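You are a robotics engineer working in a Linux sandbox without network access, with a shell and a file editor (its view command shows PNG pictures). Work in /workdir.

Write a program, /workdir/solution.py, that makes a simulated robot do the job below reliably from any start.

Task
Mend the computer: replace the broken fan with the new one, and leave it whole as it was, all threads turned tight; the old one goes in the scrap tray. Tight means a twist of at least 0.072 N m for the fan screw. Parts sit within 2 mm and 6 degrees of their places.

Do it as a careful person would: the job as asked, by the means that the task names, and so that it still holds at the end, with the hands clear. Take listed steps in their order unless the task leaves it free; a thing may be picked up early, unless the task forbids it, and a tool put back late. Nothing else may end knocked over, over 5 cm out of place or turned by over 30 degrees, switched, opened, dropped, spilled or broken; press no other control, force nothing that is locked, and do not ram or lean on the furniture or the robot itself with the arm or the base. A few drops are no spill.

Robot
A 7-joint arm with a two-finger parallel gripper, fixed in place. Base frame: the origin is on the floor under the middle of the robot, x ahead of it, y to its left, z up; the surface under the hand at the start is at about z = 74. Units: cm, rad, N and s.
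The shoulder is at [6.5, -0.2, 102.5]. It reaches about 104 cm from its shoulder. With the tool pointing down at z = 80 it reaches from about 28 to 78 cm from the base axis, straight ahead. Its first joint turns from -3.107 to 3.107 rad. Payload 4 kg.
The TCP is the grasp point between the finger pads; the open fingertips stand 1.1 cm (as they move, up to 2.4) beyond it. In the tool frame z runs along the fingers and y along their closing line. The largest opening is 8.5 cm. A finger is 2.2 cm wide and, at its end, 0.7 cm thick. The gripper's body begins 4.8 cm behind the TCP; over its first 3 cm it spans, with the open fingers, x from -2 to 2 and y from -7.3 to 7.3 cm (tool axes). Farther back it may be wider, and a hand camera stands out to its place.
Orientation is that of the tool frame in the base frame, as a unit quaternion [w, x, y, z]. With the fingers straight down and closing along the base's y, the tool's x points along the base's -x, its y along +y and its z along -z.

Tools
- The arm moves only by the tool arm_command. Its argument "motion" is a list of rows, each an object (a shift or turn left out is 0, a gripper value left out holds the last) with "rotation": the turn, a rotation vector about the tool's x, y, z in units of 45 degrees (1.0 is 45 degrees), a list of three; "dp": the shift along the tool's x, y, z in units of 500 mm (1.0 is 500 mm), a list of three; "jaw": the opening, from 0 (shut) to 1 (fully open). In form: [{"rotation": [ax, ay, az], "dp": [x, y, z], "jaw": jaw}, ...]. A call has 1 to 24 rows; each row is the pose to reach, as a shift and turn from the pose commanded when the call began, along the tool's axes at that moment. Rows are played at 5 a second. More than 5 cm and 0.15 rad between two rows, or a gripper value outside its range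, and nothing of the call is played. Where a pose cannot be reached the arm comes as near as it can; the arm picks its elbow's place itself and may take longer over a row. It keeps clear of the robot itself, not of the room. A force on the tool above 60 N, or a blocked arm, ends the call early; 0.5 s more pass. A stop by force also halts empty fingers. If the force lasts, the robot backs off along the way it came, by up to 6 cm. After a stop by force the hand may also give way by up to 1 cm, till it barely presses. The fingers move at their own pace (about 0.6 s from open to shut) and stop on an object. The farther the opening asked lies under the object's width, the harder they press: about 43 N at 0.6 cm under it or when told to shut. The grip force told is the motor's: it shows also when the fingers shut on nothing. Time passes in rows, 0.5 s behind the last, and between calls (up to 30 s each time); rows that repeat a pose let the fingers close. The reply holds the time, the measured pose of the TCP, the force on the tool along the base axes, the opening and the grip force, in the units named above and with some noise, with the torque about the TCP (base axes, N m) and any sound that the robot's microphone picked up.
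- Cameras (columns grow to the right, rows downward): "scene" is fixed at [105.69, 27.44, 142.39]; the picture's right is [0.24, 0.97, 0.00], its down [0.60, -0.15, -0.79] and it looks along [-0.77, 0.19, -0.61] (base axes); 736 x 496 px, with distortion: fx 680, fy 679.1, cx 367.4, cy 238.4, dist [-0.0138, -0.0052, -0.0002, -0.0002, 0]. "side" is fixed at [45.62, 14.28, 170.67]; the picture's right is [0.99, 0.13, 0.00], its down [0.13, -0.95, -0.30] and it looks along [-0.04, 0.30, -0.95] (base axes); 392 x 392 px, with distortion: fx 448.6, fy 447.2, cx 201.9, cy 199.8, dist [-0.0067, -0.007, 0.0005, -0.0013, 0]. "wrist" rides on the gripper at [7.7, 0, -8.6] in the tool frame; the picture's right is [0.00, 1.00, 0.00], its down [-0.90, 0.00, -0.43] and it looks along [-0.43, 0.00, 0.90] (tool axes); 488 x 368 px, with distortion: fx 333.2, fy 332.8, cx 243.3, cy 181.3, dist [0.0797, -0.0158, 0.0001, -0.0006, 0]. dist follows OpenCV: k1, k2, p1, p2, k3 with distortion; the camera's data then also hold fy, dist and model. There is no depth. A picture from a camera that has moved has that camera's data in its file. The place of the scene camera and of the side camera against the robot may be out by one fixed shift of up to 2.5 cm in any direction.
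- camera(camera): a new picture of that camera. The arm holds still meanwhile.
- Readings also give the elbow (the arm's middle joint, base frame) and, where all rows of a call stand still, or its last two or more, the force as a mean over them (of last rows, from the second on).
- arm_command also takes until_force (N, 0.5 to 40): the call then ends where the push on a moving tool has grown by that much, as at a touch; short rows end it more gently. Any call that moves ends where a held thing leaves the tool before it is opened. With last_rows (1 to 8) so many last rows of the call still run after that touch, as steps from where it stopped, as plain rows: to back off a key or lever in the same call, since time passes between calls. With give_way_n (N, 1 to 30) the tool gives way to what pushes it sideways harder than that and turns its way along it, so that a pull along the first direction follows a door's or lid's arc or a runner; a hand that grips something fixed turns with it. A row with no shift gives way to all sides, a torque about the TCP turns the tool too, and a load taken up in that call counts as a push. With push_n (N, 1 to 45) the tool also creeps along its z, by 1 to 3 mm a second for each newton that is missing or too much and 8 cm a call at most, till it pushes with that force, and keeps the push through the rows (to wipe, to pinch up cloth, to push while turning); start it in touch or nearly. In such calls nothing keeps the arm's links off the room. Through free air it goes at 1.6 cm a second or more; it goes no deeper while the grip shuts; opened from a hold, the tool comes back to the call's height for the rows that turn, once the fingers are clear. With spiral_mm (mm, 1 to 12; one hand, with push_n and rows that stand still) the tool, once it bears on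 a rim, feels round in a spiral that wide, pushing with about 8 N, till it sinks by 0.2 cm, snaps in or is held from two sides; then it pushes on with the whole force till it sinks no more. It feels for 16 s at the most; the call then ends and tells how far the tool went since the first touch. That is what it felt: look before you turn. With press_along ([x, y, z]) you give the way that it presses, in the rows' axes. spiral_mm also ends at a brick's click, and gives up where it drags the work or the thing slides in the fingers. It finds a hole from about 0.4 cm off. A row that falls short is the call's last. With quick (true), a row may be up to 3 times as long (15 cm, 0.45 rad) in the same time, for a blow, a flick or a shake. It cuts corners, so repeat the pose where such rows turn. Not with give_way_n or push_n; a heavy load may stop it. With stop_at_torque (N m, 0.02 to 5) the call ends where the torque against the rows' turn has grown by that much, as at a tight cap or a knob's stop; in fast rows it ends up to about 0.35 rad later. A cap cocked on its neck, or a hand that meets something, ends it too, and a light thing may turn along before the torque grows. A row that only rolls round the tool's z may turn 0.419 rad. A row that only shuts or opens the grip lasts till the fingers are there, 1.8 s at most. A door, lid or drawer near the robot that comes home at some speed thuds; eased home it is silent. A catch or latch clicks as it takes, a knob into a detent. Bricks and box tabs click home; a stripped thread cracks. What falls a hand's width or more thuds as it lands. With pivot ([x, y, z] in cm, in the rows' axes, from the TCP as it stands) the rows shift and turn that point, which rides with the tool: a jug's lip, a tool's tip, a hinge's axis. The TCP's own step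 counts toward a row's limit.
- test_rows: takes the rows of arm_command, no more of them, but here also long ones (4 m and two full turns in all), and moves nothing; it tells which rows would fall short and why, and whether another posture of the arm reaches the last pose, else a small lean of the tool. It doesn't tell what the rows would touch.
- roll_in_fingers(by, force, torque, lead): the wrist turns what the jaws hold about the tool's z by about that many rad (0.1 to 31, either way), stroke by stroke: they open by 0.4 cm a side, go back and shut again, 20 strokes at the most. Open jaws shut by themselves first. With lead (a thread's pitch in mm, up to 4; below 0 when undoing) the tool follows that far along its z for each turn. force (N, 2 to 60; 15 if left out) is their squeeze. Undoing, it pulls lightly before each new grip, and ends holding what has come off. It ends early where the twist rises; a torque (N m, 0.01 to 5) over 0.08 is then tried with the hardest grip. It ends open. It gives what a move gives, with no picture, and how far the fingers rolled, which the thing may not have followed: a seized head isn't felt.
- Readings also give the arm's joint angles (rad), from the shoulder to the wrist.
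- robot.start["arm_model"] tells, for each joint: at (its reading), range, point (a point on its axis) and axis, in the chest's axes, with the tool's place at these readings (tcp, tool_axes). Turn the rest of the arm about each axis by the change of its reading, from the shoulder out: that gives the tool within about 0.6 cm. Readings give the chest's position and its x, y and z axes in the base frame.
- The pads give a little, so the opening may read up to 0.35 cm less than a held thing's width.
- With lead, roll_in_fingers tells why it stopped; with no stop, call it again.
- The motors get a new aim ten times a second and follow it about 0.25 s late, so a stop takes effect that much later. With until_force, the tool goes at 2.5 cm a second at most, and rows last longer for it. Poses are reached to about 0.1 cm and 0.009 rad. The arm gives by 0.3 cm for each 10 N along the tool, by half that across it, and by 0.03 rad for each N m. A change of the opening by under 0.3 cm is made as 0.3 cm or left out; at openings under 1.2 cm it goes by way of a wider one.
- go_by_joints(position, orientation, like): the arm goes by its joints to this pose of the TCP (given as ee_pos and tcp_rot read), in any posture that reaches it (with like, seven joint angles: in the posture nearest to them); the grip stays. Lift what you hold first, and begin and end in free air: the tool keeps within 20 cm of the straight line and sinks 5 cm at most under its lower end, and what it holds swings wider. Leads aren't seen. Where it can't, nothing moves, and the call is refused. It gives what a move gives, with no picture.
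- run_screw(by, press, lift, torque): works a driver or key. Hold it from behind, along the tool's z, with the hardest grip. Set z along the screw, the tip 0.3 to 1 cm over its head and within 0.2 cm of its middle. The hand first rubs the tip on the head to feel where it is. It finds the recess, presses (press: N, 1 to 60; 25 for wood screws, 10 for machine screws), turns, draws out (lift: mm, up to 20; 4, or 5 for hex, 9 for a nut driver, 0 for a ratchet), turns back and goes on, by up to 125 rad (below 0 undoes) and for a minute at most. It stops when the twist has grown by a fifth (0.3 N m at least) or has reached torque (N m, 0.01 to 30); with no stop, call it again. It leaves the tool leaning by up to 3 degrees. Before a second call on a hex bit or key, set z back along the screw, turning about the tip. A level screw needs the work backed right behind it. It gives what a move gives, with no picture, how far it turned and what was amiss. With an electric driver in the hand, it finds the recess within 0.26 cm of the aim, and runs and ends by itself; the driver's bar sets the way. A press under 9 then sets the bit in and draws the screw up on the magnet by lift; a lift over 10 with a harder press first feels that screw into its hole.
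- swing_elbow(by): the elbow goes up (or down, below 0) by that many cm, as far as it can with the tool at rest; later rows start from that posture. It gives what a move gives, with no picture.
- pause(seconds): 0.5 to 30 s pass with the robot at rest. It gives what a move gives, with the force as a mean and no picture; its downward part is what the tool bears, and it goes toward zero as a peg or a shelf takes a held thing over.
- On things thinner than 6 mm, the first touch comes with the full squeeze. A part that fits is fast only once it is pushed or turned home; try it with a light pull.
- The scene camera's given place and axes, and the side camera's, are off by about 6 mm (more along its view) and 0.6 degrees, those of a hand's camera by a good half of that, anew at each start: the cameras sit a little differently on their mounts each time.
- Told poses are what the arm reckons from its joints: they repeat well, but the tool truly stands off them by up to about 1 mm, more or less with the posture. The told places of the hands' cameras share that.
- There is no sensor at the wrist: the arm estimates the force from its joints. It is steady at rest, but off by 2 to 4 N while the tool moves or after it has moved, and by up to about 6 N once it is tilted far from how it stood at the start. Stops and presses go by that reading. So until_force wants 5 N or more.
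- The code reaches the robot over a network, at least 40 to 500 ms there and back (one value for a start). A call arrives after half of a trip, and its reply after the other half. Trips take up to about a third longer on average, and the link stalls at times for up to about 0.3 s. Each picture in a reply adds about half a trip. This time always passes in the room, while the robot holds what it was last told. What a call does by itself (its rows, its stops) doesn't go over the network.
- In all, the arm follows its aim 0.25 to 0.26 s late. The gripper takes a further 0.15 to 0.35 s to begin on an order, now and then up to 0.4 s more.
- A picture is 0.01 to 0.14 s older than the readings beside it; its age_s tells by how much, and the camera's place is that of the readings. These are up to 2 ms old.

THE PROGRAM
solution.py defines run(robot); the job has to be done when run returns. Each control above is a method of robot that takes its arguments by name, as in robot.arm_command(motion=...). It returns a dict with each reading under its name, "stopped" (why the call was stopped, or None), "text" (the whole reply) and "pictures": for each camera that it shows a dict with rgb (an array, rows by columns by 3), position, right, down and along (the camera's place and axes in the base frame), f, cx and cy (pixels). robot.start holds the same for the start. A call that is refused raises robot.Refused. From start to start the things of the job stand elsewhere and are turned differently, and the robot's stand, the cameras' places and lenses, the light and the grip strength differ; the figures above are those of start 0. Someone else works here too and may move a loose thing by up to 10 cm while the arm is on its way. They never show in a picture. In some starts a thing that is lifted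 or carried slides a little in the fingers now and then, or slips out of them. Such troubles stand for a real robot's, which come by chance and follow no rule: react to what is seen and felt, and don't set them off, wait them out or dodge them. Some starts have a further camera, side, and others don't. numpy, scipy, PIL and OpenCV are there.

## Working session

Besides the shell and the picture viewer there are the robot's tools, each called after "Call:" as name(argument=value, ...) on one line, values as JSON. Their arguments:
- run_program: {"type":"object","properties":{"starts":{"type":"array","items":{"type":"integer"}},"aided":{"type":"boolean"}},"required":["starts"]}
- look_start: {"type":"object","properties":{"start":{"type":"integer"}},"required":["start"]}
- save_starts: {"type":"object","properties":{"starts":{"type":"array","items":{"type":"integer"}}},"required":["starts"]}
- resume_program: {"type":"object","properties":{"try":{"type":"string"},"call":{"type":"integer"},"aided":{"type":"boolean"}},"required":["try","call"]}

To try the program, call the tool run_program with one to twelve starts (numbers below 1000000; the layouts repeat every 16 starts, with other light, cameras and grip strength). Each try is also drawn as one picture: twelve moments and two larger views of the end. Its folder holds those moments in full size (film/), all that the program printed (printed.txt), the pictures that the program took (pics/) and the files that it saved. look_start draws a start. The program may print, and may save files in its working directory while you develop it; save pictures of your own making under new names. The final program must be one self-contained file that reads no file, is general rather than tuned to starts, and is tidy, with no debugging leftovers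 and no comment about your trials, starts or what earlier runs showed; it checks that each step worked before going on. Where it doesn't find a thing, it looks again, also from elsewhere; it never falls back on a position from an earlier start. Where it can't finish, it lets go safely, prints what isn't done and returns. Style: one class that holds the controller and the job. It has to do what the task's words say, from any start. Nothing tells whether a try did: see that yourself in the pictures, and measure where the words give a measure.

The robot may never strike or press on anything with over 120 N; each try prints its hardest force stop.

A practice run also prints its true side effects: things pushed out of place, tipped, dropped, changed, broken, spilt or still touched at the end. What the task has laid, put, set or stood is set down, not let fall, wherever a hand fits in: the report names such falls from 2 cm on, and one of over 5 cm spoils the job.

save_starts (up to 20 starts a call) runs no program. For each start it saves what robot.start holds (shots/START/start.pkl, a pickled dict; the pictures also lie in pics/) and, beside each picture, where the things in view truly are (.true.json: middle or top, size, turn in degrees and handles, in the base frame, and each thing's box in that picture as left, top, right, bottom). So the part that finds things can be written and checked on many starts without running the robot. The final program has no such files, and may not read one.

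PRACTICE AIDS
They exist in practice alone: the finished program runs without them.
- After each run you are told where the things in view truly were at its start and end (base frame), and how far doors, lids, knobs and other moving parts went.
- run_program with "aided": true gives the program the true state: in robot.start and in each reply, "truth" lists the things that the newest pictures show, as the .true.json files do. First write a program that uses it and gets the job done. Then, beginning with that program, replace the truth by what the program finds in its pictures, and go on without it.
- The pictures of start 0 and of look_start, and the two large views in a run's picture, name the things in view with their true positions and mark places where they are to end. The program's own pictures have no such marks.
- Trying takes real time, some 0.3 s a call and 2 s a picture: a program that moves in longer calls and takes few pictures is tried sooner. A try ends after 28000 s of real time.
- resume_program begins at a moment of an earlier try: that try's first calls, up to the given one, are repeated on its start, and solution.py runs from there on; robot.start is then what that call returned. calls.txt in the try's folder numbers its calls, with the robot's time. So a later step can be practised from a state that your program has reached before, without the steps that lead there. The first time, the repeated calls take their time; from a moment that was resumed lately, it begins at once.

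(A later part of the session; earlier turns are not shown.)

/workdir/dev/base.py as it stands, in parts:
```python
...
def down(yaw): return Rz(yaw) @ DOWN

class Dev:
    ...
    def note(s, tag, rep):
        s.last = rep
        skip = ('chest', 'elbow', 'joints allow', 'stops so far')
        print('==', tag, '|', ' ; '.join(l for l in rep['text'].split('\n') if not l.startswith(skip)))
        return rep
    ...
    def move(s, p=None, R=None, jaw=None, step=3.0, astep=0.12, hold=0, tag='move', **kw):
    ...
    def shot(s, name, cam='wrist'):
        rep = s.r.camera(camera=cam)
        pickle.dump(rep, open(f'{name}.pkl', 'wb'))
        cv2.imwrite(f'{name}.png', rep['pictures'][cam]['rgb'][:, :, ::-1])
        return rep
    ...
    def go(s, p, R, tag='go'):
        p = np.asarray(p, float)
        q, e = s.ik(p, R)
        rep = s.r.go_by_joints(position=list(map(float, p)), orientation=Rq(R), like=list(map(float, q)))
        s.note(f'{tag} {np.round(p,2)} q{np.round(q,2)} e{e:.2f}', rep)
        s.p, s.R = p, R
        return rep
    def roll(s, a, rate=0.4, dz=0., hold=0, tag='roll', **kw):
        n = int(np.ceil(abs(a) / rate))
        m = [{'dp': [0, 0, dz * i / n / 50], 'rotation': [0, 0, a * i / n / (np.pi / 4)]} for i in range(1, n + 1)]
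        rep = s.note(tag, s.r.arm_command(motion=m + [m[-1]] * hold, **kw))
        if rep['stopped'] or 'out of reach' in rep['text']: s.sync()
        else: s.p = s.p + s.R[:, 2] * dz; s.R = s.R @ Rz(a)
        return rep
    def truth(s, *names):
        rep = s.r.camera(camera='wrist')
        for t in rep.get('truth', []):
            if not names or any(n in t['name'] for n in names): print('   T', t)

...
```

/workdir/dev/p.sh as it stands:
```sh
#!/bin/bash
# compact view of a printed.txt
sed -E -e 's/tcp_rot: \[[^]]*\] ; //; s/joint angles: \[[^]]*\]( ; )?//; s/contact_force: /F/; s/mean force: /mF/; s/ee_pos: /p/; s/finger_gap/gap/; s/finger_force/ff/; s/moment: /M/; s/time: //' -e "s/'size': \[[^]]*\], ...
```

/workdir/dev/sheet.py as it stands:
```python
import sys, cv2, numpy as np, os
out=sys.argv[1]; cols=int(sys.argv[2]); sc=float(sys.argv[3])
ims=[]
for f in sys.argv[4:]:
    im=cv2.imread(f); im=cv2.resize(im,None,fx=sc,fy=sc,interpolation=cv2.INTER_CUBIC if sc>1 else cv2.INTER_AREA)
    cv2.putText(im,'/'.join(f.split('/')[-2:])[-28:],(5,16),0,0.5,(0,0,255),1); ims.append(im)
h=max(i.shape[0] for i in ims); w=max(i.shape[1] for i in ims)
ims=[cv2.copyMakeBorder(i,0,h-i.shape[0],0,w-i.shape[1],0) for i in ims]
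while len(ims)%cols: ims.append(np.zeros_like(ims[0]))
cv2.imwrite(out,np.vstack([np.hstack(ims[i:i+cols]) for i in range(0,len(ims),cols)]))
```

Call:
run_program(starts=[0], aided=true)

```text
start 0: the program ran to its end; ended at 74 s after 58 calls; force stops 0; side effects: none; picture: runs/007_start0/film.png
truly, at the start (base frame, cm): new fan middle [31.6, 34.4, 74.7], turned -76.0 degrees; finger guard middle [55.0, 42.9, 80.3], turned 0.0 degrees; fan screw middle [52.6, 40.4, 79.5], turned 0.0 degrees; fan screw middle [57.5, 45.3, 79.5], turned 0.0 degrees; broken fan middle [55.0, 42.9, 79.1], turned 0.0 degrees; scrap tray top [37.5, 57.7, 74.4], turned -18.0 degrees; scrap tray middle [37.5, 57.7, 75.1], turned -18.0 degrees; mini computer middle [55.0, 42.9, 77.2], turned 0.0 degrees
truly, at the end (base frame, cm): new fan middle [31.6, 34.4, 74.7], turned -76.0 degrees; finger guard middle [55.0, 42.9, 80.3], turned 0.0 degrees; fan screw middle [52.6, 40.4, 79.6], turned 65.0 degrees; fan screw middle [57.4, 45.3, 79.5], turned 0.0 degrees; broken fan middle [55.0, 42.9, 79.1], turned 0.0 degrees; scrap tray top [37.5, 57.7, 74.4], turned -18.0 degrees; mini computer middle [55.0, 42.9, 77.2], turned 0.0 degrees; yellow cross screwdriver middle [74.0, 37.5, 75.5], turned 34.0 degrees; scrap tray middle [37.5, 57.7, 75.1], turned -18.0 degrees; leaflet middle [48.2, 79.1, 87.3], turned 2.0 degrees
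 'fan screw', 'centre': [52.6, 40.4, 79.5], 'size': [0.9, 0.9, 3.1], 'yaw': 39.0, 'tilt': 0, 'foot_top_z': [78.0, 81.1]}
   T {'name': 'fan screw', 'centre': [57.4, 45.3, 79.5], 'size': [0.9, 0.9, 3.1], 'yaw': 0.0, 'tilt': 0, 'foot_top_z': [78.0, 81.1]}
== roll | time: 67.8 ; ee_pos: [52.63, 40.47, 83.14] ; tcp_rot: [0.001, 0.971, 0.238, 0.0] ; contact_force: [0.5, 0.6, 0.0] ; mean force: [0.43, 0.54, 0.23] ; moment: [-0.17, 0.12, -0.05] ; finger_gap: 0.89 ; finger_force: 43.0 ; joint angles: [0.738, 0.92, 0.054, 1.108, -0.047, 1.115, -0.206]
   T {'name': 'fan screw', 'centre': [52.6, 40.4, 79.5], 'size': [0.9, 0.9, 3.1], 'yaw': 47.0, 'tilt': 0, 'foot_top_z': [78.0, 81.1]}
   T {'name': 'fan screw', 'centre': [57.4, 45.3, 79.5], 'size': [0.9, 0.9, 3.1], 'yaw': 0.0, 'tilt': 0, 'foot_top_z': [78.0, 81.1]}
== roll | time: 70.0 ; ee_pos: [52.62, 40.47, 83.14] ; tcp_rot: [0.0, 0.95, 0.311, 0.001] ; contact_force: [2.0, 2.1, 0.7] ; mean force: [1.94, 2.07, 0.71] ; moment: [-0.04, 0.12, -0.14] ; finger_gap: 0.89 ; finger_force: 42.8 ; joint angles: [0.721, 0.918, 0.016, 1.11, -0.014, 1.11, -0.073]
   T {'name': 'fan screw', 'centre': [52.6, 40.4, 79.5], 'size': [0.9, 0.9, 3.1], 'yaw': 56.0, 'tilt': 0, 'foot_top_z': [78.0, 81.1]}
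   T {'name': 'fan screw', 'centre': [57.4, 45.3, 79.5], 'size': [0.9, 0.9, 3.1], 'yaw': 0.0, 'tilt': 0, 'foot_top_z': [78.0, 81.1]}
== roll | time: 72.2 ; ee_pos: [52.62, 40.47, 83.14] ; tcp_rot: [-0.002, 0.924, 0.382, 0.002] ; contact_force: [2.3, 0.9, 0.8] ; mean force: [2.09, 0.87, 0.87] ; moment: [0.36, 0.11, -0.12] ; finger_gap: 0.89 ; finger_force: 42.9 ; joint angles: [0.702, 0.918, -0.023, 1.114, 0.017, 1.105, 0.059]
   T {'name': 'fan screw', 'centre': [52.6, 40.4, 79.6], 'size': [0.9, 0.9, 3.1], 'yaw': 65.0, 'tilt': 0, 'foot_top_z': [78.0, 81.1]}
   T {'name': 'fan screw', 'centre': [57.4, 45.3, 79.5], 'size': [0.9, 0.9, 3.1], 'yaw': 0.0, 'tilt': 0, 'foot_top_z': [78.0, 81.1]}
== open | time: 73.5 ; ee_pos: [52.54, 40.37, 83.16] ; tcp_rot: [-0.002, 0.924, 0.382, 0.002] ; contact_force: [1.5, -2.2, 0.6] ; mean force: [1.73, -0.99, 0.78] ; moment: [0.24, 0.2, -0.16] ; finger_gap: 1.73 ; finger_force: 0.1 ; joint angles: [0.702, 0.916, -0.021, 1.119, 0.017, 1.103, 0.061]
== move | time: 74.2 ; ee_pos: [52.57, 40.46, 86.02] ; tcp_rot: [-0.001, 0.924, 0.382, 0.0] ; contact_force: [-1.5, 0.1, 0.9] ; moment: [-0.17, -0.27, -0.22] ; finger_gap: 1.76 ; finger_force: 0.0 ; joint angles: [0.702, 0.887, -0.023, 1.08, 0.017, 1.173, 0.061]
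```

```bash
cd /workdir; dev/p.sh runs/007_start0/printed.txt | grep -v "57.[45], 45" | sed -E 's/ ; F\[[^]]*\] ; mF/ mF/'
```

```text
== go [52.55 40.45 92.  ] q[0.71 0.84 0.   0.98 0.   1.32 0.07] e0.00 | 6.0 ; p[52.56, 40.42, 92.02] ; F[-0.3, -0.8, 0.6] ; M[0.19, -0.01, -0.28] ; gap: 8.53 ; ff: 0.1 ; 
== move | 7.8 ; p[52.48, 40.43, 85.02] mF[1.55, 0.19, 0.62] ; M[-0.13, 0.19, -0.18] ; gap: 1.73 ; ff: 0.0 ; 
free rolls
== roll | 9.8 ; p[52.51, 40.43, 85.07] mF[0.39, -0.92, 1.98] ; M[0.08, 0.03, -0.11] ; gap: 1.73 ; ff: 0.0 ; 
== roll | 11.8 ; p[52.54, 40.49, 84.99] mF[0.24, -0.15, -0.22] ; M[-0.23, -0.03, -0.02] ; gap: 1.73 ; ff: 0.0 ; 
== roll | 13.7 ; p[52.54, 40.48, 84.97] mF[1.98, -0.48, 0.89] ; M[-0.05, 0.25, -0.11] ; gap: 1.73 ; ff: 0.0 ; 
== roll | 15.7 ; p[52.53, 40.48, 84.97] mF[1.56, -0.69, 1.13] ; M[-0.03, 0.21, -0.14] ; gap: 1.73 ; ff: 0.0 ; 
== roll | 17.6 ; p[52.55, 40.48, 84.99] mF[0.79, -1.66, 1.09] ; M[0.22, 0.0, -0.23] ; gap: 1.73 ; ff: 0.1 ; 
== roll | 19.6 ; p[52.53, 40.41, 84.98] mF[0.28, 1.11, 1.85] ; M[-0.21, -0.1, -0.25] ; gap: 1.73 ; ff: 0.1 ; 
== roll | 20.7 ; p[52.57, 40.45, 85.0] ; F[0.9, -1.7, 0.4] ; M[0.12, 0.1, -0.07] ; gap: 1.73 ; ff: 0.2 ; stopped in row 3: the torque grew by the amount asked; the commanded pose is now the measured one
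== roll | 21.6 ; p[52.55, 40.49, 85.0] ; F[2.4, -1.7, 0.8] ; M[0.22, 0.27, -0.16] ; gap: 1.73 ; ff: 0.1 ; stopped in row 2: the torque grew by the amount asked; the commanded pose is now the measured one
== move | 23.7 ; p[52.59, 40.42, 83.14] mF[-0.43, -0.21, 1.68] ; M[-0.07, -0.15, -0.06] ; gap: 1.73 ; ff: 0.1 ; 
== close | 24.9 ; p[52.57, 40.43, 83.15] mF[-0.46, 0.18, 1.76] ; M[-0.25, -0.12, 0.01] ; gap: 0.89 ; ff: 42.5 ; 
   T {'fan screw', [52.6, 40.4, 79.5], 'yaw': 0.0, 'tilt': 0, z: [78.0, 81.1]}
== roll | 27.1 ; p[52.57, 40.43, 83.15] mF[-0.56, -0.81, 2.0] ; M[0.04, -0.32, -0.06] ; gap: 0.89 ; ff: 42.8 ; 
   T {'fan screw', [52.6, 40.4, 79.5], 'yaw': -8.0, 'tilt': 0, z: [78.0, 81.1]}
== roll | 29.4 ; p[52.57, 40.43, 83.15] mF[0.99, -1.22, 1.41] ; M[0.11, 0.06, -0.03] ; gap: 0.89 ; ff: 43.1 ; 
   T {'fan screw', [52.6, 40.4, 79.5], 'yaw': -10.0, 'tilt': 0, z: [78.0, 81.1]}
== roll | 31.6 ; p[52.58, 40.43, 83.15] mF[1.29, 0.29, 0.75] ; M[-0.06, 0.12, -0.06] ; gap: 0.89 ; ff: 43.2 ; 
   T {'fan screw', [52.6, 40.4, 79.5], 'yaw': -10.0, 'tilt': 0, z: [78.0, 81.1]}
== roll | 33.8 ; p[52.6, 40.43, 83.15] mF[0.12, -0.42, 1.78] ; M[-0.01, -0.15, -0.07] ; gap: 0.89 ; ff: 42.8 ; 
   T {'fan screw', [52.6, 40.4, 79.5], 'yaw': -14.0, 'tilt': 0, z: [78.0, 81.1]}
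== roll | 36.1 ; p[52.61, 40.44, 83.14] mF[0.5, -0.29, 0.51] ; M[0.06, -0.14, -0.09] ; gap: 0.89 ; ff: 42.4 ; 
   T {'fan screw', [52.6, 40.4, 79.5], 'yaw': -18.0, 'tilt': 0, z: [78.0, 81.1]}
== roll | 38.3 ; p[52.64, 40.43, 83.14] mF[1.89, 0.36, 2.22] ; M[-0.18, -0.03, -0.01] ; gap: 0.89 ; ff: 43.0 ; 
   T {'fan screw', [52.6, 40.4, 79.5], 'yaw': -19.0, 'tilt': 0, z: [78.0, 81.1]}
== roll | 40.5 ; p[52.61, 40.44, 83.15] mF[0.85, -1.78, 1.93] ; M[0.11, -0.07, -0.07] ; gap: 0.89 ; ff: 42.4 ; 
   T {'fan screw', [52.6, 40.4, 79.5], 'yaw': -20.0, 'tilt': 0, z: [78.0, 81.1]}
== roll | 42.8 ; p[52.64, 40.42, 83.15] mF[0.07, -1.44, 0.35] ; M[-0.03, -0.02, 0.16] ; gap: 0.89 ; ff: 42.4 ; 
   T {'fan screw', [52.6, 40.4, 79.5], 'yaw': -20.0, 'tilt': 0, z: [78.0, 81.1]}
== roll | 45.0 ; p[52.59, 40.43, 83.15] mF[-0.61, 0.04, 1.38] ; M[-0.25, -0.22, -0.06] ; gap: 0.89 ; ff: 42.7 ; 
   T {'fan screw', [52.6, 40.4, 79.5], 'yaw': -21.0, 'tilt': 0, z: [78.0, 81.1]}
== roll | 47.3 ; p[52.61, 40.41, 83.14] mF[0.35, 1.32, 2.06] ; M[-0.14, -0.02, -0.2] ; gap: 0.89 ; ff: 42.8 ; 
   T {'fan screw', [52.6, 40.4, 79.5], 'yaw': -21.0, 'tilt': 0, z: [78.0, 81.1]}
== open | 48.5 ; p[52.61, 40.41, 83.15] mF[0.27, 1.22, 1.94] ; M[-0.12, 0.01, -0.2] ; gap: 1.73 ; ff: 0.1 ; 
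   T {'fan screw', [52.6, 40.4, 79.5], 'yaw': -21.0, 'tilt': 0, z: [78.0, 81.1]}
== close | 49.9 ; p[52.62, 40.41, 83.15] mF[0.02, 1.34, 2.12] ; M[-0.2, -0.09, -0.26] ; gap: 0.89 ; ff: 42.9 ; 
== roll | 52.1 ; p[52.62, 40.42, 83.15] mF[2.47, 0.17, 0.4] ; M[-0.13, 0.14, -0.16] ; gap: 0.89 ; ff: 42.8 ; 
   T {'fan screw', [52.6, 40.4, 79.5], 'yaw': -13.0, 'tilt': 0, z: [78.0, 81.1]}
== roll | 54.3 ; p[52.62, 40.42, 83.15] mF[0.27, 0.11, 0.5] ; M[-0.2, 0.05, -0.11] ; gap: 0.89 ; ff: 42.5 ; 
   T {'fan screw', [52.6, 40.4, 79.5], 'yaw': -5.0, 'tilt': 0, z: [78.0, 81.1]}
== roll | 56.5 ; p[52.63, 40.43, 83.15] mF[0.36, 0.56, 0.43] ; M[-0.15, -0.1, -0.2] ; gap: 0.89 ; ff: 42.9 ; 
   T {'fan screw', [52.6, 40.4, 79.5], 'yaw': 4.0, 'tilt': 0, z: [78.0, 81.1]}
== roll | 58.8 ; p[52.63, 40.44, 83.15] mF[0.27, 0.37, 0.71] ; M[-0.12, 0.02, -0.25] ; gap: 0.89 ; ff: 43.2 ; 
   T {'fan screw', [52.6, 40.4, 79.5], 'yaw': 13.0, 'tilt': 0, z: [78.0, 81.1]}
== roll | 61.0 ; p[52.64, 40.44, 83.14] mF[-0.25, -1.1, 1.79] ; M[0.08, 0.03, -0.18] ; gap: 0.89 ; ff: 42.5 ; 
   T {'fan screw', [52.6, 40.4, 79.5], 'yaw': 21.0, 'tilt': 0, z: [78.0, 81.1]}
== roll | 63.3 ; p[52.63, 40.45, 83.14] mF[-1.05, 0.78, 0.72] ; M[-0.1, -0.24, -0.17] ; gap: 0.89 ; ff: 43.2 ; 
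   T {'fan screw', [52.6, 40.4, 79.5], 'yaw': 30.0, 'tilt': 0, z: [78.0, 81.1]}
== roll | 65.5 ; p[52.63, 40.46, 83.14] mF[1.09, 1.87, 0.61] ; M[-0.3, 0.1, -0.15] ; gap: 0.89 ; ff: 43.0 ; 
   T {'fan screw', [52.6, 40.4, 79.5], 'yaw': 39.0, 'tilt': 0, z: [78.0, 81.1]}
== roll | 67.8 ; p[52.63, 40.47, 83.14] mF[0.43, 0.54, 0.23] ; M[-0.17, 0.12, -0.05] ; gap: 0.89 ; ff: 43.0 ; 
   T {'fan screw', [52.6, 40.4, 79.5], 'yaw': 47.0, 'tilt': 0, z: [78.0, 81.1]}
== roll | 70.0 ; p[52.62, 40.47, 83.14] mF[1.94, 2.07, 0.71] ; M[-0.04, 0.12, -0.14] ; gap: 0.89 ; ff: 42.8 ; 
   T {'fan screw', [52.6, 40.4, 79.5], 'yaw': 56.0, 'tilt': 0, z: [78.0, 81.1]}
== roll | 72.2 ; p[52.62, 40.47, 83.14] mF[2.09, 0.87, 0.87] ; M[0.36, 0.11, -0.12] ; gap: 0.89 ; ff: 42.9 ; 
   T {'fan screw', [52.6, 40.4, 79.6], 'yaw': 65.0, 'tilt': 0, z: [78.0, 81.1]}
== open | 73.5 ; p[52.54, 40.37, 83.16] mF[1.73, -0.99, 0.78] ; M[0.24, 0.2, -0.16] ; gap: 1.73 ; ff: 0.1 ; 
== move | 74.2 ; p[52.57, 40.46, 86.02] ; F[-1.5, 0.1, 0.9] ; M[-0.17, -0.27, -0.22] ; gap: 1.76 ; ff: 0.0 ; 
```

```bash
cd /workdir; python3 - <<'EOF'
s=open('dev/base.py').read()
s=s.replace("""    def truth(s, *names):""","""    def tscrew(s, S):
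        rep = s.r.camera(camera='wrist')
        c = [t for t in rep.get('truth', []) if t['name'] == 'fan screw']
        return min(c, key=lambda t: np.linalg.norm(np.array(t['centre'][:2]) - S)) if c else None
    def truth(s, *names):""")
s=s.replace("""        print('==', tag,""","""        if tag: print('==', tag,""")
open('dev/base.py','w').write(s)
EOF
cat > dev/e7.py <<'EOF'
def run(robot):
    d = Dev(robot)
    C = np.array([t for t in robot.start['truth'] if t['name'] == 'finger guard'][0]['centre'][:2])
    S = C - 2.45
    R0 = down(-0.75*np.pi)
    d.go([*S, 92], R0)
    d.move([*S, 85], jaw=1.7/8.5, hold=3)
    d.move([*S, 83.12], step=0.4, hold=3)
    for jaw in (0.75, 0.6, 0.45, 0):
        for rate in (0.4, 0.1):
            d.move(jaw=0, tag='')
            d.roll(-1.2, tag='')
            y0 = d.tscrew(S)['yaw']
            d.move(jaw=1.7/8.5, tag='')
            d.roll(-0.3, tag='')
            ys = []
            for k in range(2):
                rep = d.move(jaw=jaw/8.5, tag='')
                d.roll(3.0, rate=rate, tag='') if rate > 0.2 else (d.roll(1.5, rate=rate, tag=''), d.roll(1.5, rate=rate, tag=''))
                ys.append(d.tscrew(S)['yaw'])
                z = d.last['ee_pos']
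                d.move(jaw=1.7/8.5, tag='')
                d.roll(-3.0 if k == 0 else -1.5, tag='')
            print('jaw', jaw, 'rate', rate, 'ff', rep['finger_force'], 'gap', rep['finger_gap'], 'yaw', y0, ys, z)
    d.move([*S, 86])
EOF
cat dev/base.py dev/e7.py > solution.py
```

```text
(no output)
```

Call:
run_program(starts=[0,2], aided=true)

```text
start 0: the program ran to its end; ended at 209 s after 132 calls; force stops 0; side effects: none; picture: runs/008_start0/film.png
truly, at the start (base frame, cm): new fan middle [31.6, 34.4, 74.7], turned -76.0 degrees; finger guard middle [55.0, 42.9, 80.3], turned 0.0 degrees; fan screw middle [52.6, 40.4, 79.5], turned 0.0 degrees; fan screw middle [57.5, 45.3, 79.5], turned 0.0 degrees; broken fan middle [55.0, 42.9, 79.1], turned 0.0 degrees; scrap tray top [37.5, 57.7, 74.4], turned -18.0 degrees; scrap tray middle [37.5, 57.7, 75.1], turned -18.0 degrees; mini computer middle [55.0, 42.9, 77.2], turned 0.0 degrees
truly, at the end (base frame, cm): new fan middle [31.6, 34.4, 74.7], turned -76.0 degrees; finger guard middle [55.0, 42.9, 80.3], turned 0.0 degrees; fan screw middle [52.5, 40.4, 79.5], turned -33.0 degrees; fan screw middle [57.4, 45.3, 79.5], turned 1.0 degrees; broken fan middle [55.0, 42.9, 79.1], turned 0.0 degrees; scrap tray top [37.5, 57.7, 74.4], turned -18.0 degrees; mini computer middle [55.0, 42.9, 77.2], turned 0.0 degrees; yellow cross screwdriver middle [74.0, 37.5, 75.5], turned 34.0 degrees; scrap tray middle [37.5, 57.7, 75.1], turned -18.0 degrees; leaflet middle [48.2, 79.1, 87.3], turned 2.0 degrees
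== go [52.55 40.45 92.  ] q[0.71 0.84 0.   0.98 0.   1.32 0.07] e0.00 | time: 6.1 ; ee_pos: [52.6, 40.48, 92.07] ; tcp_rot: [0.001, 0.925, 0.381, 0.001] ; contact_force: [0.0, -1.2, -0.1] ; moment: [0.16, 0.15, -0.2] ; finger_gap: 8.53 ; finger_force: 0.1 ; joint angles: [0.719, 0.838, 0.014, 0.979, -0.01, 1.326, 0.073]
== move | time: 7.8 ; ee_pos: [52.55, 40.41, 84.99] ; tcp_rot: [-0.001, 0.925, 0.381, 0.0] ; contact_force: [1.8, 0.0, 1.4] ; mean force: [1.72, 0.15, 0.9] ; moment: [-0.08, 0.25, -0.27] ; finger_gap: 1.65 ; finger_force: 0.2 ; joint angles: [0.716, 0.899, 0.007, 1.089, -0.009, 1.154, 0.075]
== move | time: 10.0 ; ee_pos: [52.56, 40.39, 83.12] ; tcp_rot: [-0.001, 0.925, 0.381, 0.0] ; contact_force: [0.2, -0.6, 2.4] ; mean force: [0.18, -0.42, 2.54] ; moment: [-0.04, 0.04, -0.05] ; finger_gap: 1.65 ; finger_force: 0.1 ; joint angles: [0.716, 0.92, 0.007, 1.11, -0.009, 1.114, 0.075]
jaw 0.75 rate 0.4 ff 4.9 gap 0.89 yaw 69.0 [-19.0, -20.0] [52.53, 40.47, 83.18]
jaw 0.75 rate 0.1 ff 28.0 gap 0.89 yaw 48.0 [-15.0, -25.0] [52.52, 40.48, 83.14]
jaw 0.6 rate 0.4 ff 30.8 gap 0.89 yaw 42.0 [-14.0, -15.0] [52.46, 40.52, 83.14]
jaw 0.6 rate 0.1 ff 32.1 gap 0.89 yaw 51.0 [-27.0, -28.0] [52.56, 40.44, 83.15]
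jaw 0.45 rate 0.4 ff 31.2 gap 0.89 yaw -27.0 [-28.0, -28.0] [52.54, 40.44, 83.16]
jaw 0.45 rate 0.1 ff 27.6 gap 0.89 yaw -27.0 [-28.0, -29.0] [52.55, 40.42, 83.14]
jaw 0 rate 0.4 ff 42.2 gap 0.89 yaw -28.0 [-29.0, -30.0] [52.54, 40.44, 83.18]
jaw 0 rate 0.1 ff 42.0 gap 0.89 yaw -29.0 [-31.0, -33.0] [52.52, 40.43, 83.17]
== move | time: 209.3 ; ee_pos: [52.56, 40.5, 85.93] ; tcp_rot: [0.001, 0.924, 0.383, 0.001] ; contact_force: [-0.6, -0.7, 0.4] ; moment: [-0.17, -0.12, -0.1] ; finger_gap: 1.76 ; finger_force: 0.0 ; joint angles: [0.314, 1.143, -1.133, 1.052, 0.983, 1.44, -0.447]

start 2: the program ran to its end; ended at 230 s after 132 calls; force stops 0; side effects: none; picture: runs/008_start2/film.png
truly, at the start (base frame, cm): new fan middle [27.7, 36.4, 74.7], turned -85.0 degrees; finger guard middle [40.0, 37.9, 80.3], turned 0.0 degrees; fan screw middle [37.6, 35.4, 79.5], turned 0.0 degrees; fan screw middle [42.5, 40.3, 79.5], turned 0.0 degrees; broken fan middle [40.0, 37.9, 79.1], turned 0.0 degrees; scrap tray top [14.2, 39.8, 74.4], turned 175.0 degrees; mini computer middle [40.0, 37.9, 77.2], turned 0.0 degrees; leaflet middle [32.0, 60.9, 87.3], turned -5.0 degrees; scrap tray middle [14.2, 39.8, 75.1], turned 175.0 degrees; yellow cross screwdriver middle [56.5, 32.5, 75.5], turned 31.0 degrees
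truly, at the end (base frame, cm): new fan middle [27.7, 36.4, 74.7], turned -85.0 degrees; finger guard middle [40.0, 37.9, 80.3], turned 0.0 degrees; fan screw middle [37.5, 35.5, 79.5], turned -19.0 degrees; fan screw middle [42.4, 40.3, 79.5], turned 0.0 degrees; broken fan middle [40.0, 37.9, 79.1], turned 0.0 degrees; scrap tray top [14.2, 39.8, 74.4], turned 175.0 degrees; mini computer middle [40.0, 37.9, 77.2], turned 0.0 degrees; yellow cross screwdriver middle [56.5, 32.5, 75.5], turned 31.0 degrees; leaflet middle [32.0, 60.9, 87.3], turned -5.0 degrees; scrap tray middle [14.2, 39.8, 75.1], turned 175.0 degrees
== go [37.55 35.45 92.  ] q[ 0.84  0.51  0.    1.6   0.    1.03 -0.06] e0.00 | time: 7.5 ; ee_pos: [37.54, 35.51, 92.03] ; tcp_rot: [0.0, 0.923, 0.384, -0.001] ; contact_force: [-1.8, -0.8, 1.2] ; moment: [0.12, -0.17, 0.09] ; finger_gap: 8.52 ; finger_force: 0.0 ; joint angles: [0.848, 0.511, 0.012, 1.6, -0.009, 1.033, -0.047]
== move | time: 9.5 ; ee_pos: [37.51, 35.49, 84.99] ; tcp_rot: [-0.002, 0.924, 0.383, 0.001] ; contact_force: [-0.5, -0.6, 1.2] ; mean force: [-0.31, -0.68, 0.91] ; moment: [0.15, -0.03, 0.03] ; finger_gap: 1.65 ; finger_force: 0.2 ; joint angles: [0.845, 0.607, 0.005, 1.698, -0.007, 0.833, -0.049]
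== move | time: 11.8 ; ee_pos: [37.53, 35.47, 83.17] ; tcp_rot: [-0.002, 0.924, 0.383, 0.001] ; contact_force: [-0.4, -1.2, 0.7] ; mean force: [-0.48, -1.22, 0.71] ; moment: [0.15, 0.0, 0.04] ; finger_gap: 1.65 ; finger_force: 0.1 ; joint angles: [0.843, 0.637, 0.003, 1.716, -0.005, 0.784, -0.049]
jaw 0.75 rate 0.4 ff 19.3 gap 0.87 yaw 50.0 [-2.0, -8.0] [37.55, 35.44, 83.2]
jaw 0.75 rate 0.1 ff 18.5 gap 0.87 yaw -5.0 [-7.0, -9.0] [37.57, 35.41, 83.13]
jaw 0.6 rate 0.4 ff 19.3 gap 0.87 yaw -8.0 [-12.0, -14.0] [37.53, 35.41, 83.24]
jaw 0.6 rate 0.1 ff 19.3 gap 0.87 yaw -12.0 [-13.0, -13.0] [37.54, 35.41, 83.13]
jaw 0.45 rate 0.4 ff 18.2 gap 0.87 yaw -13.0 [-15.0, -17.0] [37.53, 35.44, 83.19]
jaw 0.45 rate 0.1 ff 19.3 gap 0.87 yaw -14.0 [-15.0, -15.0] [37.5, 35.41, 83.13]
jaw 0 rate 0.4 ff 25.1 gap 0.87 yaw -14.0 [-17.0, -19.0] [37.49, 35.46, 83.22]
jaw 0 rate 0.1 ff 25.0 gap 0.87 yaw -18.0 [-18.0, -19.0] [37.55, 35.37, 83.14]
== move | time: 229.6 ; ee_pos: [37.52, 35.42, 86.06] ; tcp_rot: [0.001, 0.925, 0.381, 0.001] ; contact_force: [-0.8, -1.3, 0.6] ; moment: [0.25, -0.04, 0.0] ; finger_gap: 1.77 ; finger_force: 0.1 ; joint angles: [0.215, 0.92, -1.15, 1.66, 0.904, 1.182, -0.813]
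```

```bash
cd /workdir; cat > dev/e8.py <<'EOF'
def undo(d, S, probe):
    R0 = down(-0.75*np.pi - np.pi/2)
    d.go([*S, 89], R0)
    d.move([*S, 85], jaw=1.7/8.5, hold=3, tag='')
    d.move([*S, 83.1], step=0.4, hold=3)
    for k in range(12):
        d.move(jaw=0, tag='')
        rep = d.roll(-np.pi, tag='')
        print(k, rep['ee_pos'], rep['contact_force'], rep['finger_gap'], rep['joint angles'], d.tscrew(S))
        d.move(jaw=1.7/8.5, tag='')
        d.roll(np.pi, tag='')
        if k == 7 and probe:
            d.move([*S, 83.45], hold=2, tag=''); d.move(jaw=0)
            for i in range(12): d.move(d.p - [0, 0, 0.12], tag='push')
            d.move([*S, 83.3], hold=2, tag=''); d.move(jaw=1.7/8.5, tag=''); d.move([*S, 83.1], hold=2)
    d.move([*S, 88])
def run(robot):
    d = Dev(robot)
    C = np.array([40.0, 37.9])
    undo(d, C - 2.45, True)
    undo(d, C + 2.45, False)
    d.go([*C, 87], down(-np.pi/2))
    d.move(jaw=7.2/8.5, hold=3)
    d.shot('both')
    d.move([*C, 81.75], step=0.5, hold=2)
    d.shot('atguard')
    d.move(jaw=0, tag='close')
    d.shot('holdguard')
    d.move(d.p + [0, 0, 1], step=0.2); d.truth('guard', 'fan')
    d.shot('g1')
    d.move(d.p + [0, 0, 3], step=0.3); d.truth('guard', 'fan')
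    d.shot('g2'); d.shot('g2s', 'scene')
EOF
cat dev/base.py dev/e8.py > solution.py
```

```text
(no output)
```

Call:
run_program(starts=[2], aided=true)

```text
start 2: the program ran to its end; ended at 288 s after 159 calls; force stops 0; side effects: mc guard is still touched; picture: runs/009_start2/film.png
truly, at the start (base frame, cm): new fan middle [27.7, 36.4, 74.7], turned -85.0 degrees; finger guard middle [40.0, 37.9, 80.3], turned 0.0 degrees; fan screw middle [37.6, 35.4, 79.5], turned 0.0 degrees; fan screw middle [42.5, 40.3, 79.5], turned 0.0 degrees; broken fan middle [40.0, 37.9, 79.1], turned 0.0 degrees; scrap tray top [14.2, 39.8, 74.4], turned 175.0 degrees; mini computer middle [40.0, 37.9, 77.2], turned 0.0 degrees; leaflet middle [32.0, 60.9, 87.3], turned -5.0 degrees; scrap tray middle [14.2, 39.8, 75.1], turned 175.0 degrees; yellow cross screwdriver middle [56.5, 32.5, 75.5], turned 31.0 degrees
truly, at the end (base frame, cm): new fan middle [27.7, 36.4, 74.7], turned -85.0 degrees; finger guard middle [40.0, 37.8, 84.2], turned 0.0 degrees; fan screw middle [37.6, 35.4, 83.5], turned -25.0 degrees; fan screw middle [42.5, 40.3, 83.5], turned -25.0 degrees; broken fan middle [40.0, 37.9, 79.1], turned 0.0 degrees; scrap tray top [14.2, 39.8, 74.4], turned 175.0 degrees; mini computer middle [40.0, 37.9, 77.2], turned 0.0 degrees; yellow cross screwdriver middle [56.5, 32.5, 75.5], turned 31.0 degrees; leaflet middle [32.0, 60.9, 87.3], turned -5.0 degrees; scrap tray middle [14.2, 39.8, 75.1], turned 175.0 degrees
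1.539, 0.002, 0.958, 0.731]
== move | time: 279.7 ; ee_pos: [39.99, 37.91, 81.73] ; tcp_rot: [0.002, 0.707, 0.707, -0.002] ; contact_force: [-1.1, -1.6, 1.6] ; mean force: [-1.01, -1.62, 1.54] ; moment: [0.44, -0.09, 0.1] ; finger_gap: 7.23 ; finger_force: 0.1 ; joint angles: [0.836, 0.726, -0.005, 1.59, 0.007, 0.831, 0.726]
== close | time: 281.9 ; ee_pos: [40.03, 37.93, 81.78] ; tcp_rot: [0.002, 0.707, 0.707, -0.001] ; contact_force: [-1.7, -1.7, 3.1] ; mean force: [-1.35, -1.68, 2.86] ; moment: [0.44, -0.16, 0.17] ; finger_gap: 6.0 ; finger_force: 24.7 ; joint angles: [0.836, 0.724, -0.003, 1.59, 0.009, 0.829, 0.726]
== move | time: 283.9 ; ee_pos: [40.03, 37.94, 82.8] ; tcp_rot: [0.001, 0.707, 0.707, 0.0] ; contact_force: [0.4, -0.7, 0.3] ; moment: [0.17, 0.13, -0.11] ; finger_gap: 6.0 ; finger_force: 24.8 ; joint angles: [0.834, 0.709, -0.005, 1.583, 0.009, 0.852, 0.726]
   T {'name': 'new fan', 'centre': [27.7, 36.4, 74.7], 'size': [6.0, 6.0, 1.5], 'yaw': -85.0, 'tilt': 0, 'foot_top_z': [74.0, 75.5]}
   T {'name': 'finger guard', 'centre': [40.0, 37.9, 81.3], 'size': [6.0, 6.0, 0.8], 'yaw': 0.0, 'tilt': 0, 'foot_top_z': [80.9, 81.7]}
   T {'name': 'fan screw', 'centre': [37.6, 35.5, 80.6], 'size': [0.9, 0.9, 3.1], 'yaw': -25.0, 'tilt': 0, 'foot_top_z': [79.0, 82.1]}
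   T {'name': 'fan screw', 'centre': [42.5, 40.4, 80.6], 'size': [0.9, 0.9, 3.1], 'yaw': -25.0, 'tilt': 0, 'foot_top_z': [79.0, 82.1]}
   T {'name': 'broken fan', 'centre': [40.0, 37.9, 79.1], 'size': [6.0, 6.0, 1.5], 'yaw': 0.0, 'tilt': 0, 'foot_top_z': [78.4, 79.9]}
== move | time: 287.4 ; ee_pos: [40.01, 37.89, 85.74] ; tcp_rot: [0.002, 0.707, 0.707, -0.001] ; contact_force: [-0.9, -1.0, 0.7] ; moment: [0.19, -0.07, 0.01] ; finger_gap: 6.0 ; finger_force: 24.6 ; joint angles: [0.833, 0.663, -0.01, 1.555, 0.012, 0.923, 0.724]
   T {'name': 'new fan', 'centre': [27.7, 36.4, 74.7], 'size': [6.0, 6.0, 1.5], 'yaw': -85.0, 'tilt': 0, 'foot_top_z': [74.0, 75.5]}
   T {'name': 'finger guard', 'centre': [40.0, 37.8, 84.3], 'size': [6.0, 6.0, 0.8], 'yaw': 0.0, 'tilt': 0, 'foot_top_z': [83.9, 84.7]}
   T {'name': 'fan screw', 'centre': [37.6, 35.4, 83.5], 'size': [0.9, 0.9, 3.1], 'yaw': -25.0, 'tilt': 0, 'foot_top_z': [82.0, 85.1]}
   T {'name': 'fan screw', 'centre': [42.5, 40.3, 83.5], 'size': [0.9, 0.9, 3.1], 'yaw': -25.0, 'tilt': 0, 'foot_top_z': [82.0, 85.1]}
   T {'name': 'broken fan', 'centre': [40.0, 37.9, 79.1], 'size': [6.0, 6.0, 1.5], 'yaw': 0.0, 'tilt': 0, 'foot_top_z': [78.4, 79.9]}
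```

```bash
cd /workdir; dev/p.sh runs/009_start2/printed.txt | sed -E 's/ ; F\[[^]]*\] ; mF/ mF/' | grep -v "new fan"; cd runs/009_start2; python3 ../../dev/sheet.py ../../tmp/a.png 3 1.3 both.png holdguard.png g2.png; tail -3 calls.txt
```

```text
== go [37.55 35.45 89.  ] q[ 0.84  0.55  0.    1.65  0.    0.94 -1.63] e0.00 | 12.1 ; p[37.51, 35.43, 88.97] ; F[-0.6, -0.7, 0.6] ; M[0.16, -0.08, 0.12] ; gap: 8.52 ; ff: 0.0 ; 
== move | 16.1 ; p[37.58, 35.47, 83.15] mF[0.1, -0.15, 2.83] ; M[0.12, 0.03, 0.03] ; gap: 1.65 ; ff: 0.1 ; 
0 [37.56, 35.34, 83.16] [-2.4, -5.1, 3.8] 0.87 [0.215, 0.988, -1.159, 1.689, 0.991, 1.166, 0.707] {'fan screw', [37.5, 35.4, 79.6], 'yaw': 161.0, 'tilt': 0, z: [78.0, 81.1]}
1 [37.57, 35.35, 83.2] [-3.0, -6.2, 2.1] 0.87 [0.211, 0.991, -1.164, 1.689, 0.993, 1.168, 0.705] {'fan screw', [37.5, 35.5, 79.6], 'yaw': -19.0, 'tilt': 0, z: [78.1, 81.2]}
2 [37.54, 35.36, 83.21] [-5.0, -4.9, 2.8] 0.87 [0.208, 0.993, -1.168, 1.689, 0.993, 1.166, 0.709] {'fan screw', [37.5, 35.4, 79.7], 'yaw': 161.0, 'tilt': 0, z: [78.1, 81.2]}
3 [37.55, 35.38, 83.19] [-3.1, -3.8, 2.9] 0.87 [0.211, 0.993, -1.168, 1.688, 0.995, 1.171, 0.707] {'fan screw', [37.5, 35.4, 79.7], 'yaw': -20.0, 'tilt': 0, z: [78.1, 81.2]}
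4 [37.61, 35.36, 83.2] [-3.0, -6.3, 3.7] 0.87 [0.209, 0.995, -1.166, 1.684, 0.988, 1.171, 0.714] {'fan screw', [37.5, 35.4, 79.7], 'yaw': 160.0, 'tilt': 0, z: [78.2, 81.3]}
5 [37.54, 35.37, 83.2] [-3.9, -5.0, 2.3] 0.87 [0.213, 0.993, -1.166, 1.688, 0.995, 1.171, 0.705] {'fan screw', [37.5, 35.4, 79.8], 'yaw': -22.0, 'tilt': 0, z: [78.2, 81.3]}
6 [37.62, 35.33, 83.17] [-3.3, -5.3, 2.1] 0.87 [0.208, 0.993, -1.168, 1.689, 0.995, 1.168, 0.709] {'fan screw', [37.5, 35.4, 79.8], 'yaw': 153.0, 'tilt': 0, z: [78.3, 81.4]}
7 [37.55, 35.37, 83.18] [-3.6, -4.7, 1.7] 0.87 [0.211, 0.997, -1.168, 1.684, 0.991, 1.173, 0.71] {'fan screw', [37.6, 35.4, 79.9], 'yaw': -28.0, 'tilt': 0, z: [78.3, 81.4]}
== move | 96.1 ; p[37.55, 35.43, 83.46] mF[0.11, -1.87, 0.95] ; M[0.25, -0.03, -0.07] ; gap: 0.87 ; ff: 24.8 ; 
== push | 97.1 ; p[37.55, 35.43, 83.45] ; F[-0.1, -2.2, 3.3] ; M[0.25, -0.01, -0.11] ; gap: 0.87 ; ff: 24.7 ; 
== push | 98.0 ; p[37.55, 35.43, 83.45] ; F[-0.5, -2.6, 5.7] ; M[0.26, -0.01, -0.1] ; gap: 0.87 ; ff: 25.1 ; 
== push | 99.0 ; p[37.55, 35.43, 83.45] ; F[-1.4, -3.2, 9.7] ; M[0.23, 0.02, -0.09] ; gap: 0.87 ; ff: 24.8 ; 
== push | 99.9 ; p[37.56, 35.42, 83.45] ; F[-1.8, -3.6, 11.7] ; M[0.23, 0.03, -0.08] ; gap: 0.87 ; ff: 24.5 ; 
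== push | 100.8 ; p[37.56, 35.42, 83.44] ; F[-2.2, -3.9, 13.7] ; M[0.2, 0.03, -0.08] ; gap: 0.87 ; ff: 24.9 ; 
== push | 101.7 ; p[37.56, 35.42, 83.43] ; F[-2.6, -4.2, 15.5] ; M[0.2, 0.04, -0.11] ; gap: 0.87 ; ff: 24.4 ; 
== push | 102.7 ; p[37.55, 35.42, 83.41] ; F[-2.9, -4.5, 17.4] ; M[0.19, 0.04, -0.1] ; gap: 0.87 ; ff: 24.6 ; 
== push | 103.6 ; p[37.55, 35.42, 83.37] ; F[-3.4, -5.0, 19.0] ; M[0.19, 0.05, -0.1] ; gap: 0.87 ; ff: 24.5 ; 
== push | 104.5 ; p[37.55, 35.41, 83.32] ; F[-3.6, -5.2, 20.4] ; M[0.17, 0.03, -0.11] ; gap: 0.87 ; ff: 25.0 ; 
== push | 105.4 ; p[37.55, 35.41, 83.32] ; F[-4.4, -5.8, 24.6] ; M[0.16, 0.09, -0.1] ; gap: 0.87 ; ff: 25.1 ; 
== push | 106.4 ; p[37.55, 35.41, 83.32] ; F[-4.4, -5.9, 25.0] ; M[0.18, 0.08, -0.11] ; gap: 0.87 ; ff: 25.2 ; 
== push | 107.3 ; p[37.55, 35.43, 83.31] ; F[-5.0, -6.9, 27.2] ; M[0.23, 0.13, -0.13] ; gap: 0.87 ; ff: 25.0 ; 
== move | 111.5 ; p[37.53, 35.43, 83.16] mF[-0.93, -0.03, 2.7] ; M[0.14, -0.11, -0.07] ; gap: 1.77 ; ff: 0.3 ; 
8 [37.62, 35.35, 83.16] [-1.3, -3.1, 1.0] 0.87 [0.206, 0.993, -1.169, 1.693, 0.998, 1.166, 0.703] {'fan screw', [37.6, 35.5, 79.9], 'yaw': 159.0, 'tilt': 0, z: [78.3, 81.4]}
9 [37.61, 35.38, 83.15] [-0.8, -4.1, 2.2] 0.87 [0.206, 0.993, -1.166, 1.688, 0.991, 1.166, 0.709] {'fan screw', [37.6, 35.5, 79.9], 'yaw': -21.0, 'tilt': 0, z: [78.3, 81.4]}
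10 [37.64, 35.35, 83.14] [-0.7, -2.3, 0.7] 0.87 [0.209, 0.993, -1.164, 1.689, 0.993, 1.164, 0.702] {'fan screw', [37.6, 35.5, 79.9], 'yaw': 157.0, 'tilt': 0, z: [78.3, 81.4]}
11 [37.62, 35.34, 83.15] [-0.2, -2.7, 1.8] 0.87 [0.209, 0.993, -1.166, 1.691, 0.997, 1.166, 0.702] {'fan screw', [37.6, 35.5, 79.9], 'yaw': -24.0, 'tilt': 0, z: [78.3, 81.4]}
== move | 147.7 ; p[37.48, 35.46, 88.02] ; F[-0.7, -1.5, 1.3] ; M[0.27, -0.1, -0.06] ; gap: 1.68 ; ff: 0.0 ; 
== go [42.45 40.35 89.  ] q[ 0.83  0.69  0.    1.38  0.    1.07 -1.62] e0.00 | 151.5 ; p[42.51, 40.34, 89.02] ; F[-0.5, -0.7, 2.0] ; M[0.23, -0.07, 0.13] ; gap: 1.68 ; ff: 0.1 ; 
== move | 155.6 ; p[42.46, 40.33, 83.15] mF[-1.56, 0.95, 2.96] ; M[-0.12, -0.2, 0.02] ; gap: 1.68 ; ff: 0.2 ; 
0 [42.5, 40.25, 83.19] [-0.1, -1.1, 3.7] 0.87 [0.321, 1.042, -1.07, 1.424, 0.939, 1.229, 0.867] {'fan screw', [42.5, 40.3, 79.6], 'yaw': 161.0, 'tilt': 0, z: [78.0, 81.1]}
1 [42.56, 40.19, 83.19] [-2.3, -5.2, 2.4] 0.87 [0.316, 1.044, -1.077, 1.424, 0.941, 1.229, 0.867] {'fan screw', [42.5, 40.3, 79.6], 'yaw': -19.0, 'tilt': 0, z: [78.1, 81.2]}
2 [42.5, 40.26, 83.2] [-1.5, -3.3, 4.8] 0.87 [0.319, 1.042, -1.073, 1.428, 0.942, 1.225, 0.859] {'fan screw', [42.5, 40.3, 79.7], 'yaw': 160.0, 'tilt': 0, z: [78.1, 81.2]}
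3 [42.59, 40.22, 83.18] [-0.6, -5.5, 0.9] 0.87 [0.319, 1.042, -1.072, 1.424, 0.941, 1.229, 0.862] {'fan screw', [42.5, 40.3, 79.7], 'yaw': -20.0, 'tilt': 0, z: [78.1, 81.2]}
4 [42.55, 40.25, 83.2] [-3.3, -5.8, 1.9] 0.87 [0.314, 1.044, -1.077, 1.426, 0.941, 1.225, 0.869] {'fan screw', [42.5, 40.4, 79.7], 'yaw': 160.0, 'tilt': 0, z: [78.2, 81.3]}
5 [42.59, 40.21, 83.14] [-2.9, -4.6, 1.3] 0.87 [0.319, 1.047, -1.077, 1.419, 0.941, 1.236, 0.867] {'fan screw', [42.5, 40.4, 79.8], 'yaw': -25.0, 'tilt': 0, z: [78.2, 81.3]}
6 [42.59, 40.23, 83.16] [-1.4, -4.5, 1.4] 0.87 [0.318, 1.045, -1.077, 1.422, 0.944, 1.232, 0.862] {'fan screw', [42.5, 40.3, 79.8], 'yaw': 152.0, 'tilt': 0, z: [78.3, 81.4]}
7 [42.57, 40.25, 83.19] [-1.2, -2.5, 0.2] 0.87 [0.319, 1.045, -1.077, 1.421, 0.946, 1.236, 0.864] {'fan screw', [42.5, 40.3, 79.9], 'yaw': -30.0, 'tilt': 0, z: [78.3, 81.4]}
8 [42.53, 40.32, 83.13] [-0.7, -0.6, 3.2] 0.87 [0.318, 1.045, -1.077, 1.426, 0.944, 1.227, 0.86] {'fan screw', [42.5, 40.3, 79.9], 'yaw': 150.0, 'tilt': 0, z: [78.3, 81.4]}
9 [42.53, 40.33, 83.14] [-2.0, -0.9, 2.7] 0.87 [0.319, 1.045, -1.073, 1.421, 0.939, 1.23, 0.862] {'fan screw', [42.5, 40.4, 79.9], 'yaw': -31.0, 'tilt': 0, z: [78.3, 81.4]}
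10 [42.58, 40.29, 83.13] [0.3, -0.9, 2.9] 0.87 [0.319, 1.047, -1.075, 1.417, 0.941, 1.236, 0.866] {'fan screw', [42.5, 40.4, 79.9], 'yaw': 150.0, 'tilt': 0, z: [78.3, 81.4]}
11 [42.56, 40.24, 83.14] [-1.4, -1.2, 0.4] 0.87 [0.318, 1.049, -1.079, 1.417, 0.939, 1.236, 0.866] {'fan screw', [42.5, 40.4, 79.9], 'yaw': -25.0, 'tilt': 1, z: [78.3, 81.4]}
== move | 267.9 ; p[42.49, 40.44, 87.96] ; F[0.0, -0.9, 0.7] ; M[0.28, 0.02, 0.07] ; gap: 1.68 ; ff: 0.2 ; 
== go [40.  37.9 87. ] q[0.84 0.64 0.   1.54 0.   0.95 0.73] e0.00 | 273.6 ; p[40.05, 37.91, 86.95] ; F[-0.5, 0.5, 0.7] ; M[-0.05, -0.02, 0.02] ; gap: 1.68 ; ff: 0.1 ; 
== move | 276.0 ; p[40.04, 37.91, 86.93] mF[-0.5, 0.45, 0.69] ; M[-0.06, -0.04, 0.02] ; gap: 7.23 ; ff: 0.1 ; 
== move | 279.7 ; p[39.99, 37.91, 81.73] mF[-1.01, -1.62, 1.54] ; M[0.44, -0.09, 0.1] ; gap: 7.23 ; ff: 0.1 ; 
== close | 281.9 ; p[40.03, 37.93, 81.78] mF[-1.35, -1.68, 2.86] ; M[0.44, -0.16, 0.17] ; gap: 6.0 ; ff: 24.7 ; 
== move | 283.9 ; p[40.03, 37.94, 82.8] ; F[0.4, -0.7, 0.3] ; M[0.17, 0.13, -0.11] ; gap: 6.0 ; ff: 24.8 ; 
   T {'finger guard', [40.0, 37.9, 81.3], 'yaw': 0.0, 'tilt': 0, z: [80.9, 81.7]}
   T {'fan screw', [37.6, 35.5, 80.6], 'yaw': -25.0, 'tilt': 0, z: [79.0, 82.1]}
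   T {'fan screw', [42.5, 40.4, 80.6], 'yaw': -25.0, 'tilt': 0, z: [79.0, 82.1]}
   T {'broken fan', [40.0, 37.9, 79.1], 'yaw': 0.0, 'tilt': 0, z: [78.4, 79.9]}
== move | 287.4 ; p[40.01, 37.89, 85.74] ; F[-0.9, -1.0, 0.7] ; M[0.19, -0.07, 0.01] ; gap: 6.0 ; ff: 24.6 ; 
   T {'finger guard', [40.0, 37.8, 84.3], 'yaw': 0.0, 'tilt': 0, z: [83.9, 84.7]}
   T {'fan screw', [37.6, 35.4, 83.5], 'yaw': -25.0, 'tilt': 0, z: [82.0, 85.1]}
   T {'fan screw', [42.5, 40.3, 83.5], 'yaw': -25.0, 'tilt': 0, z: [82.0, 85.1]}
   T {'broken fan', [40.0, 37.9, 79.1], 'yaw': 0.0, 'tilt': 0, z: [78.4, 79.9]}
157 287.6 s camera
158 287.9 s camera
159 288.3 s camera
```

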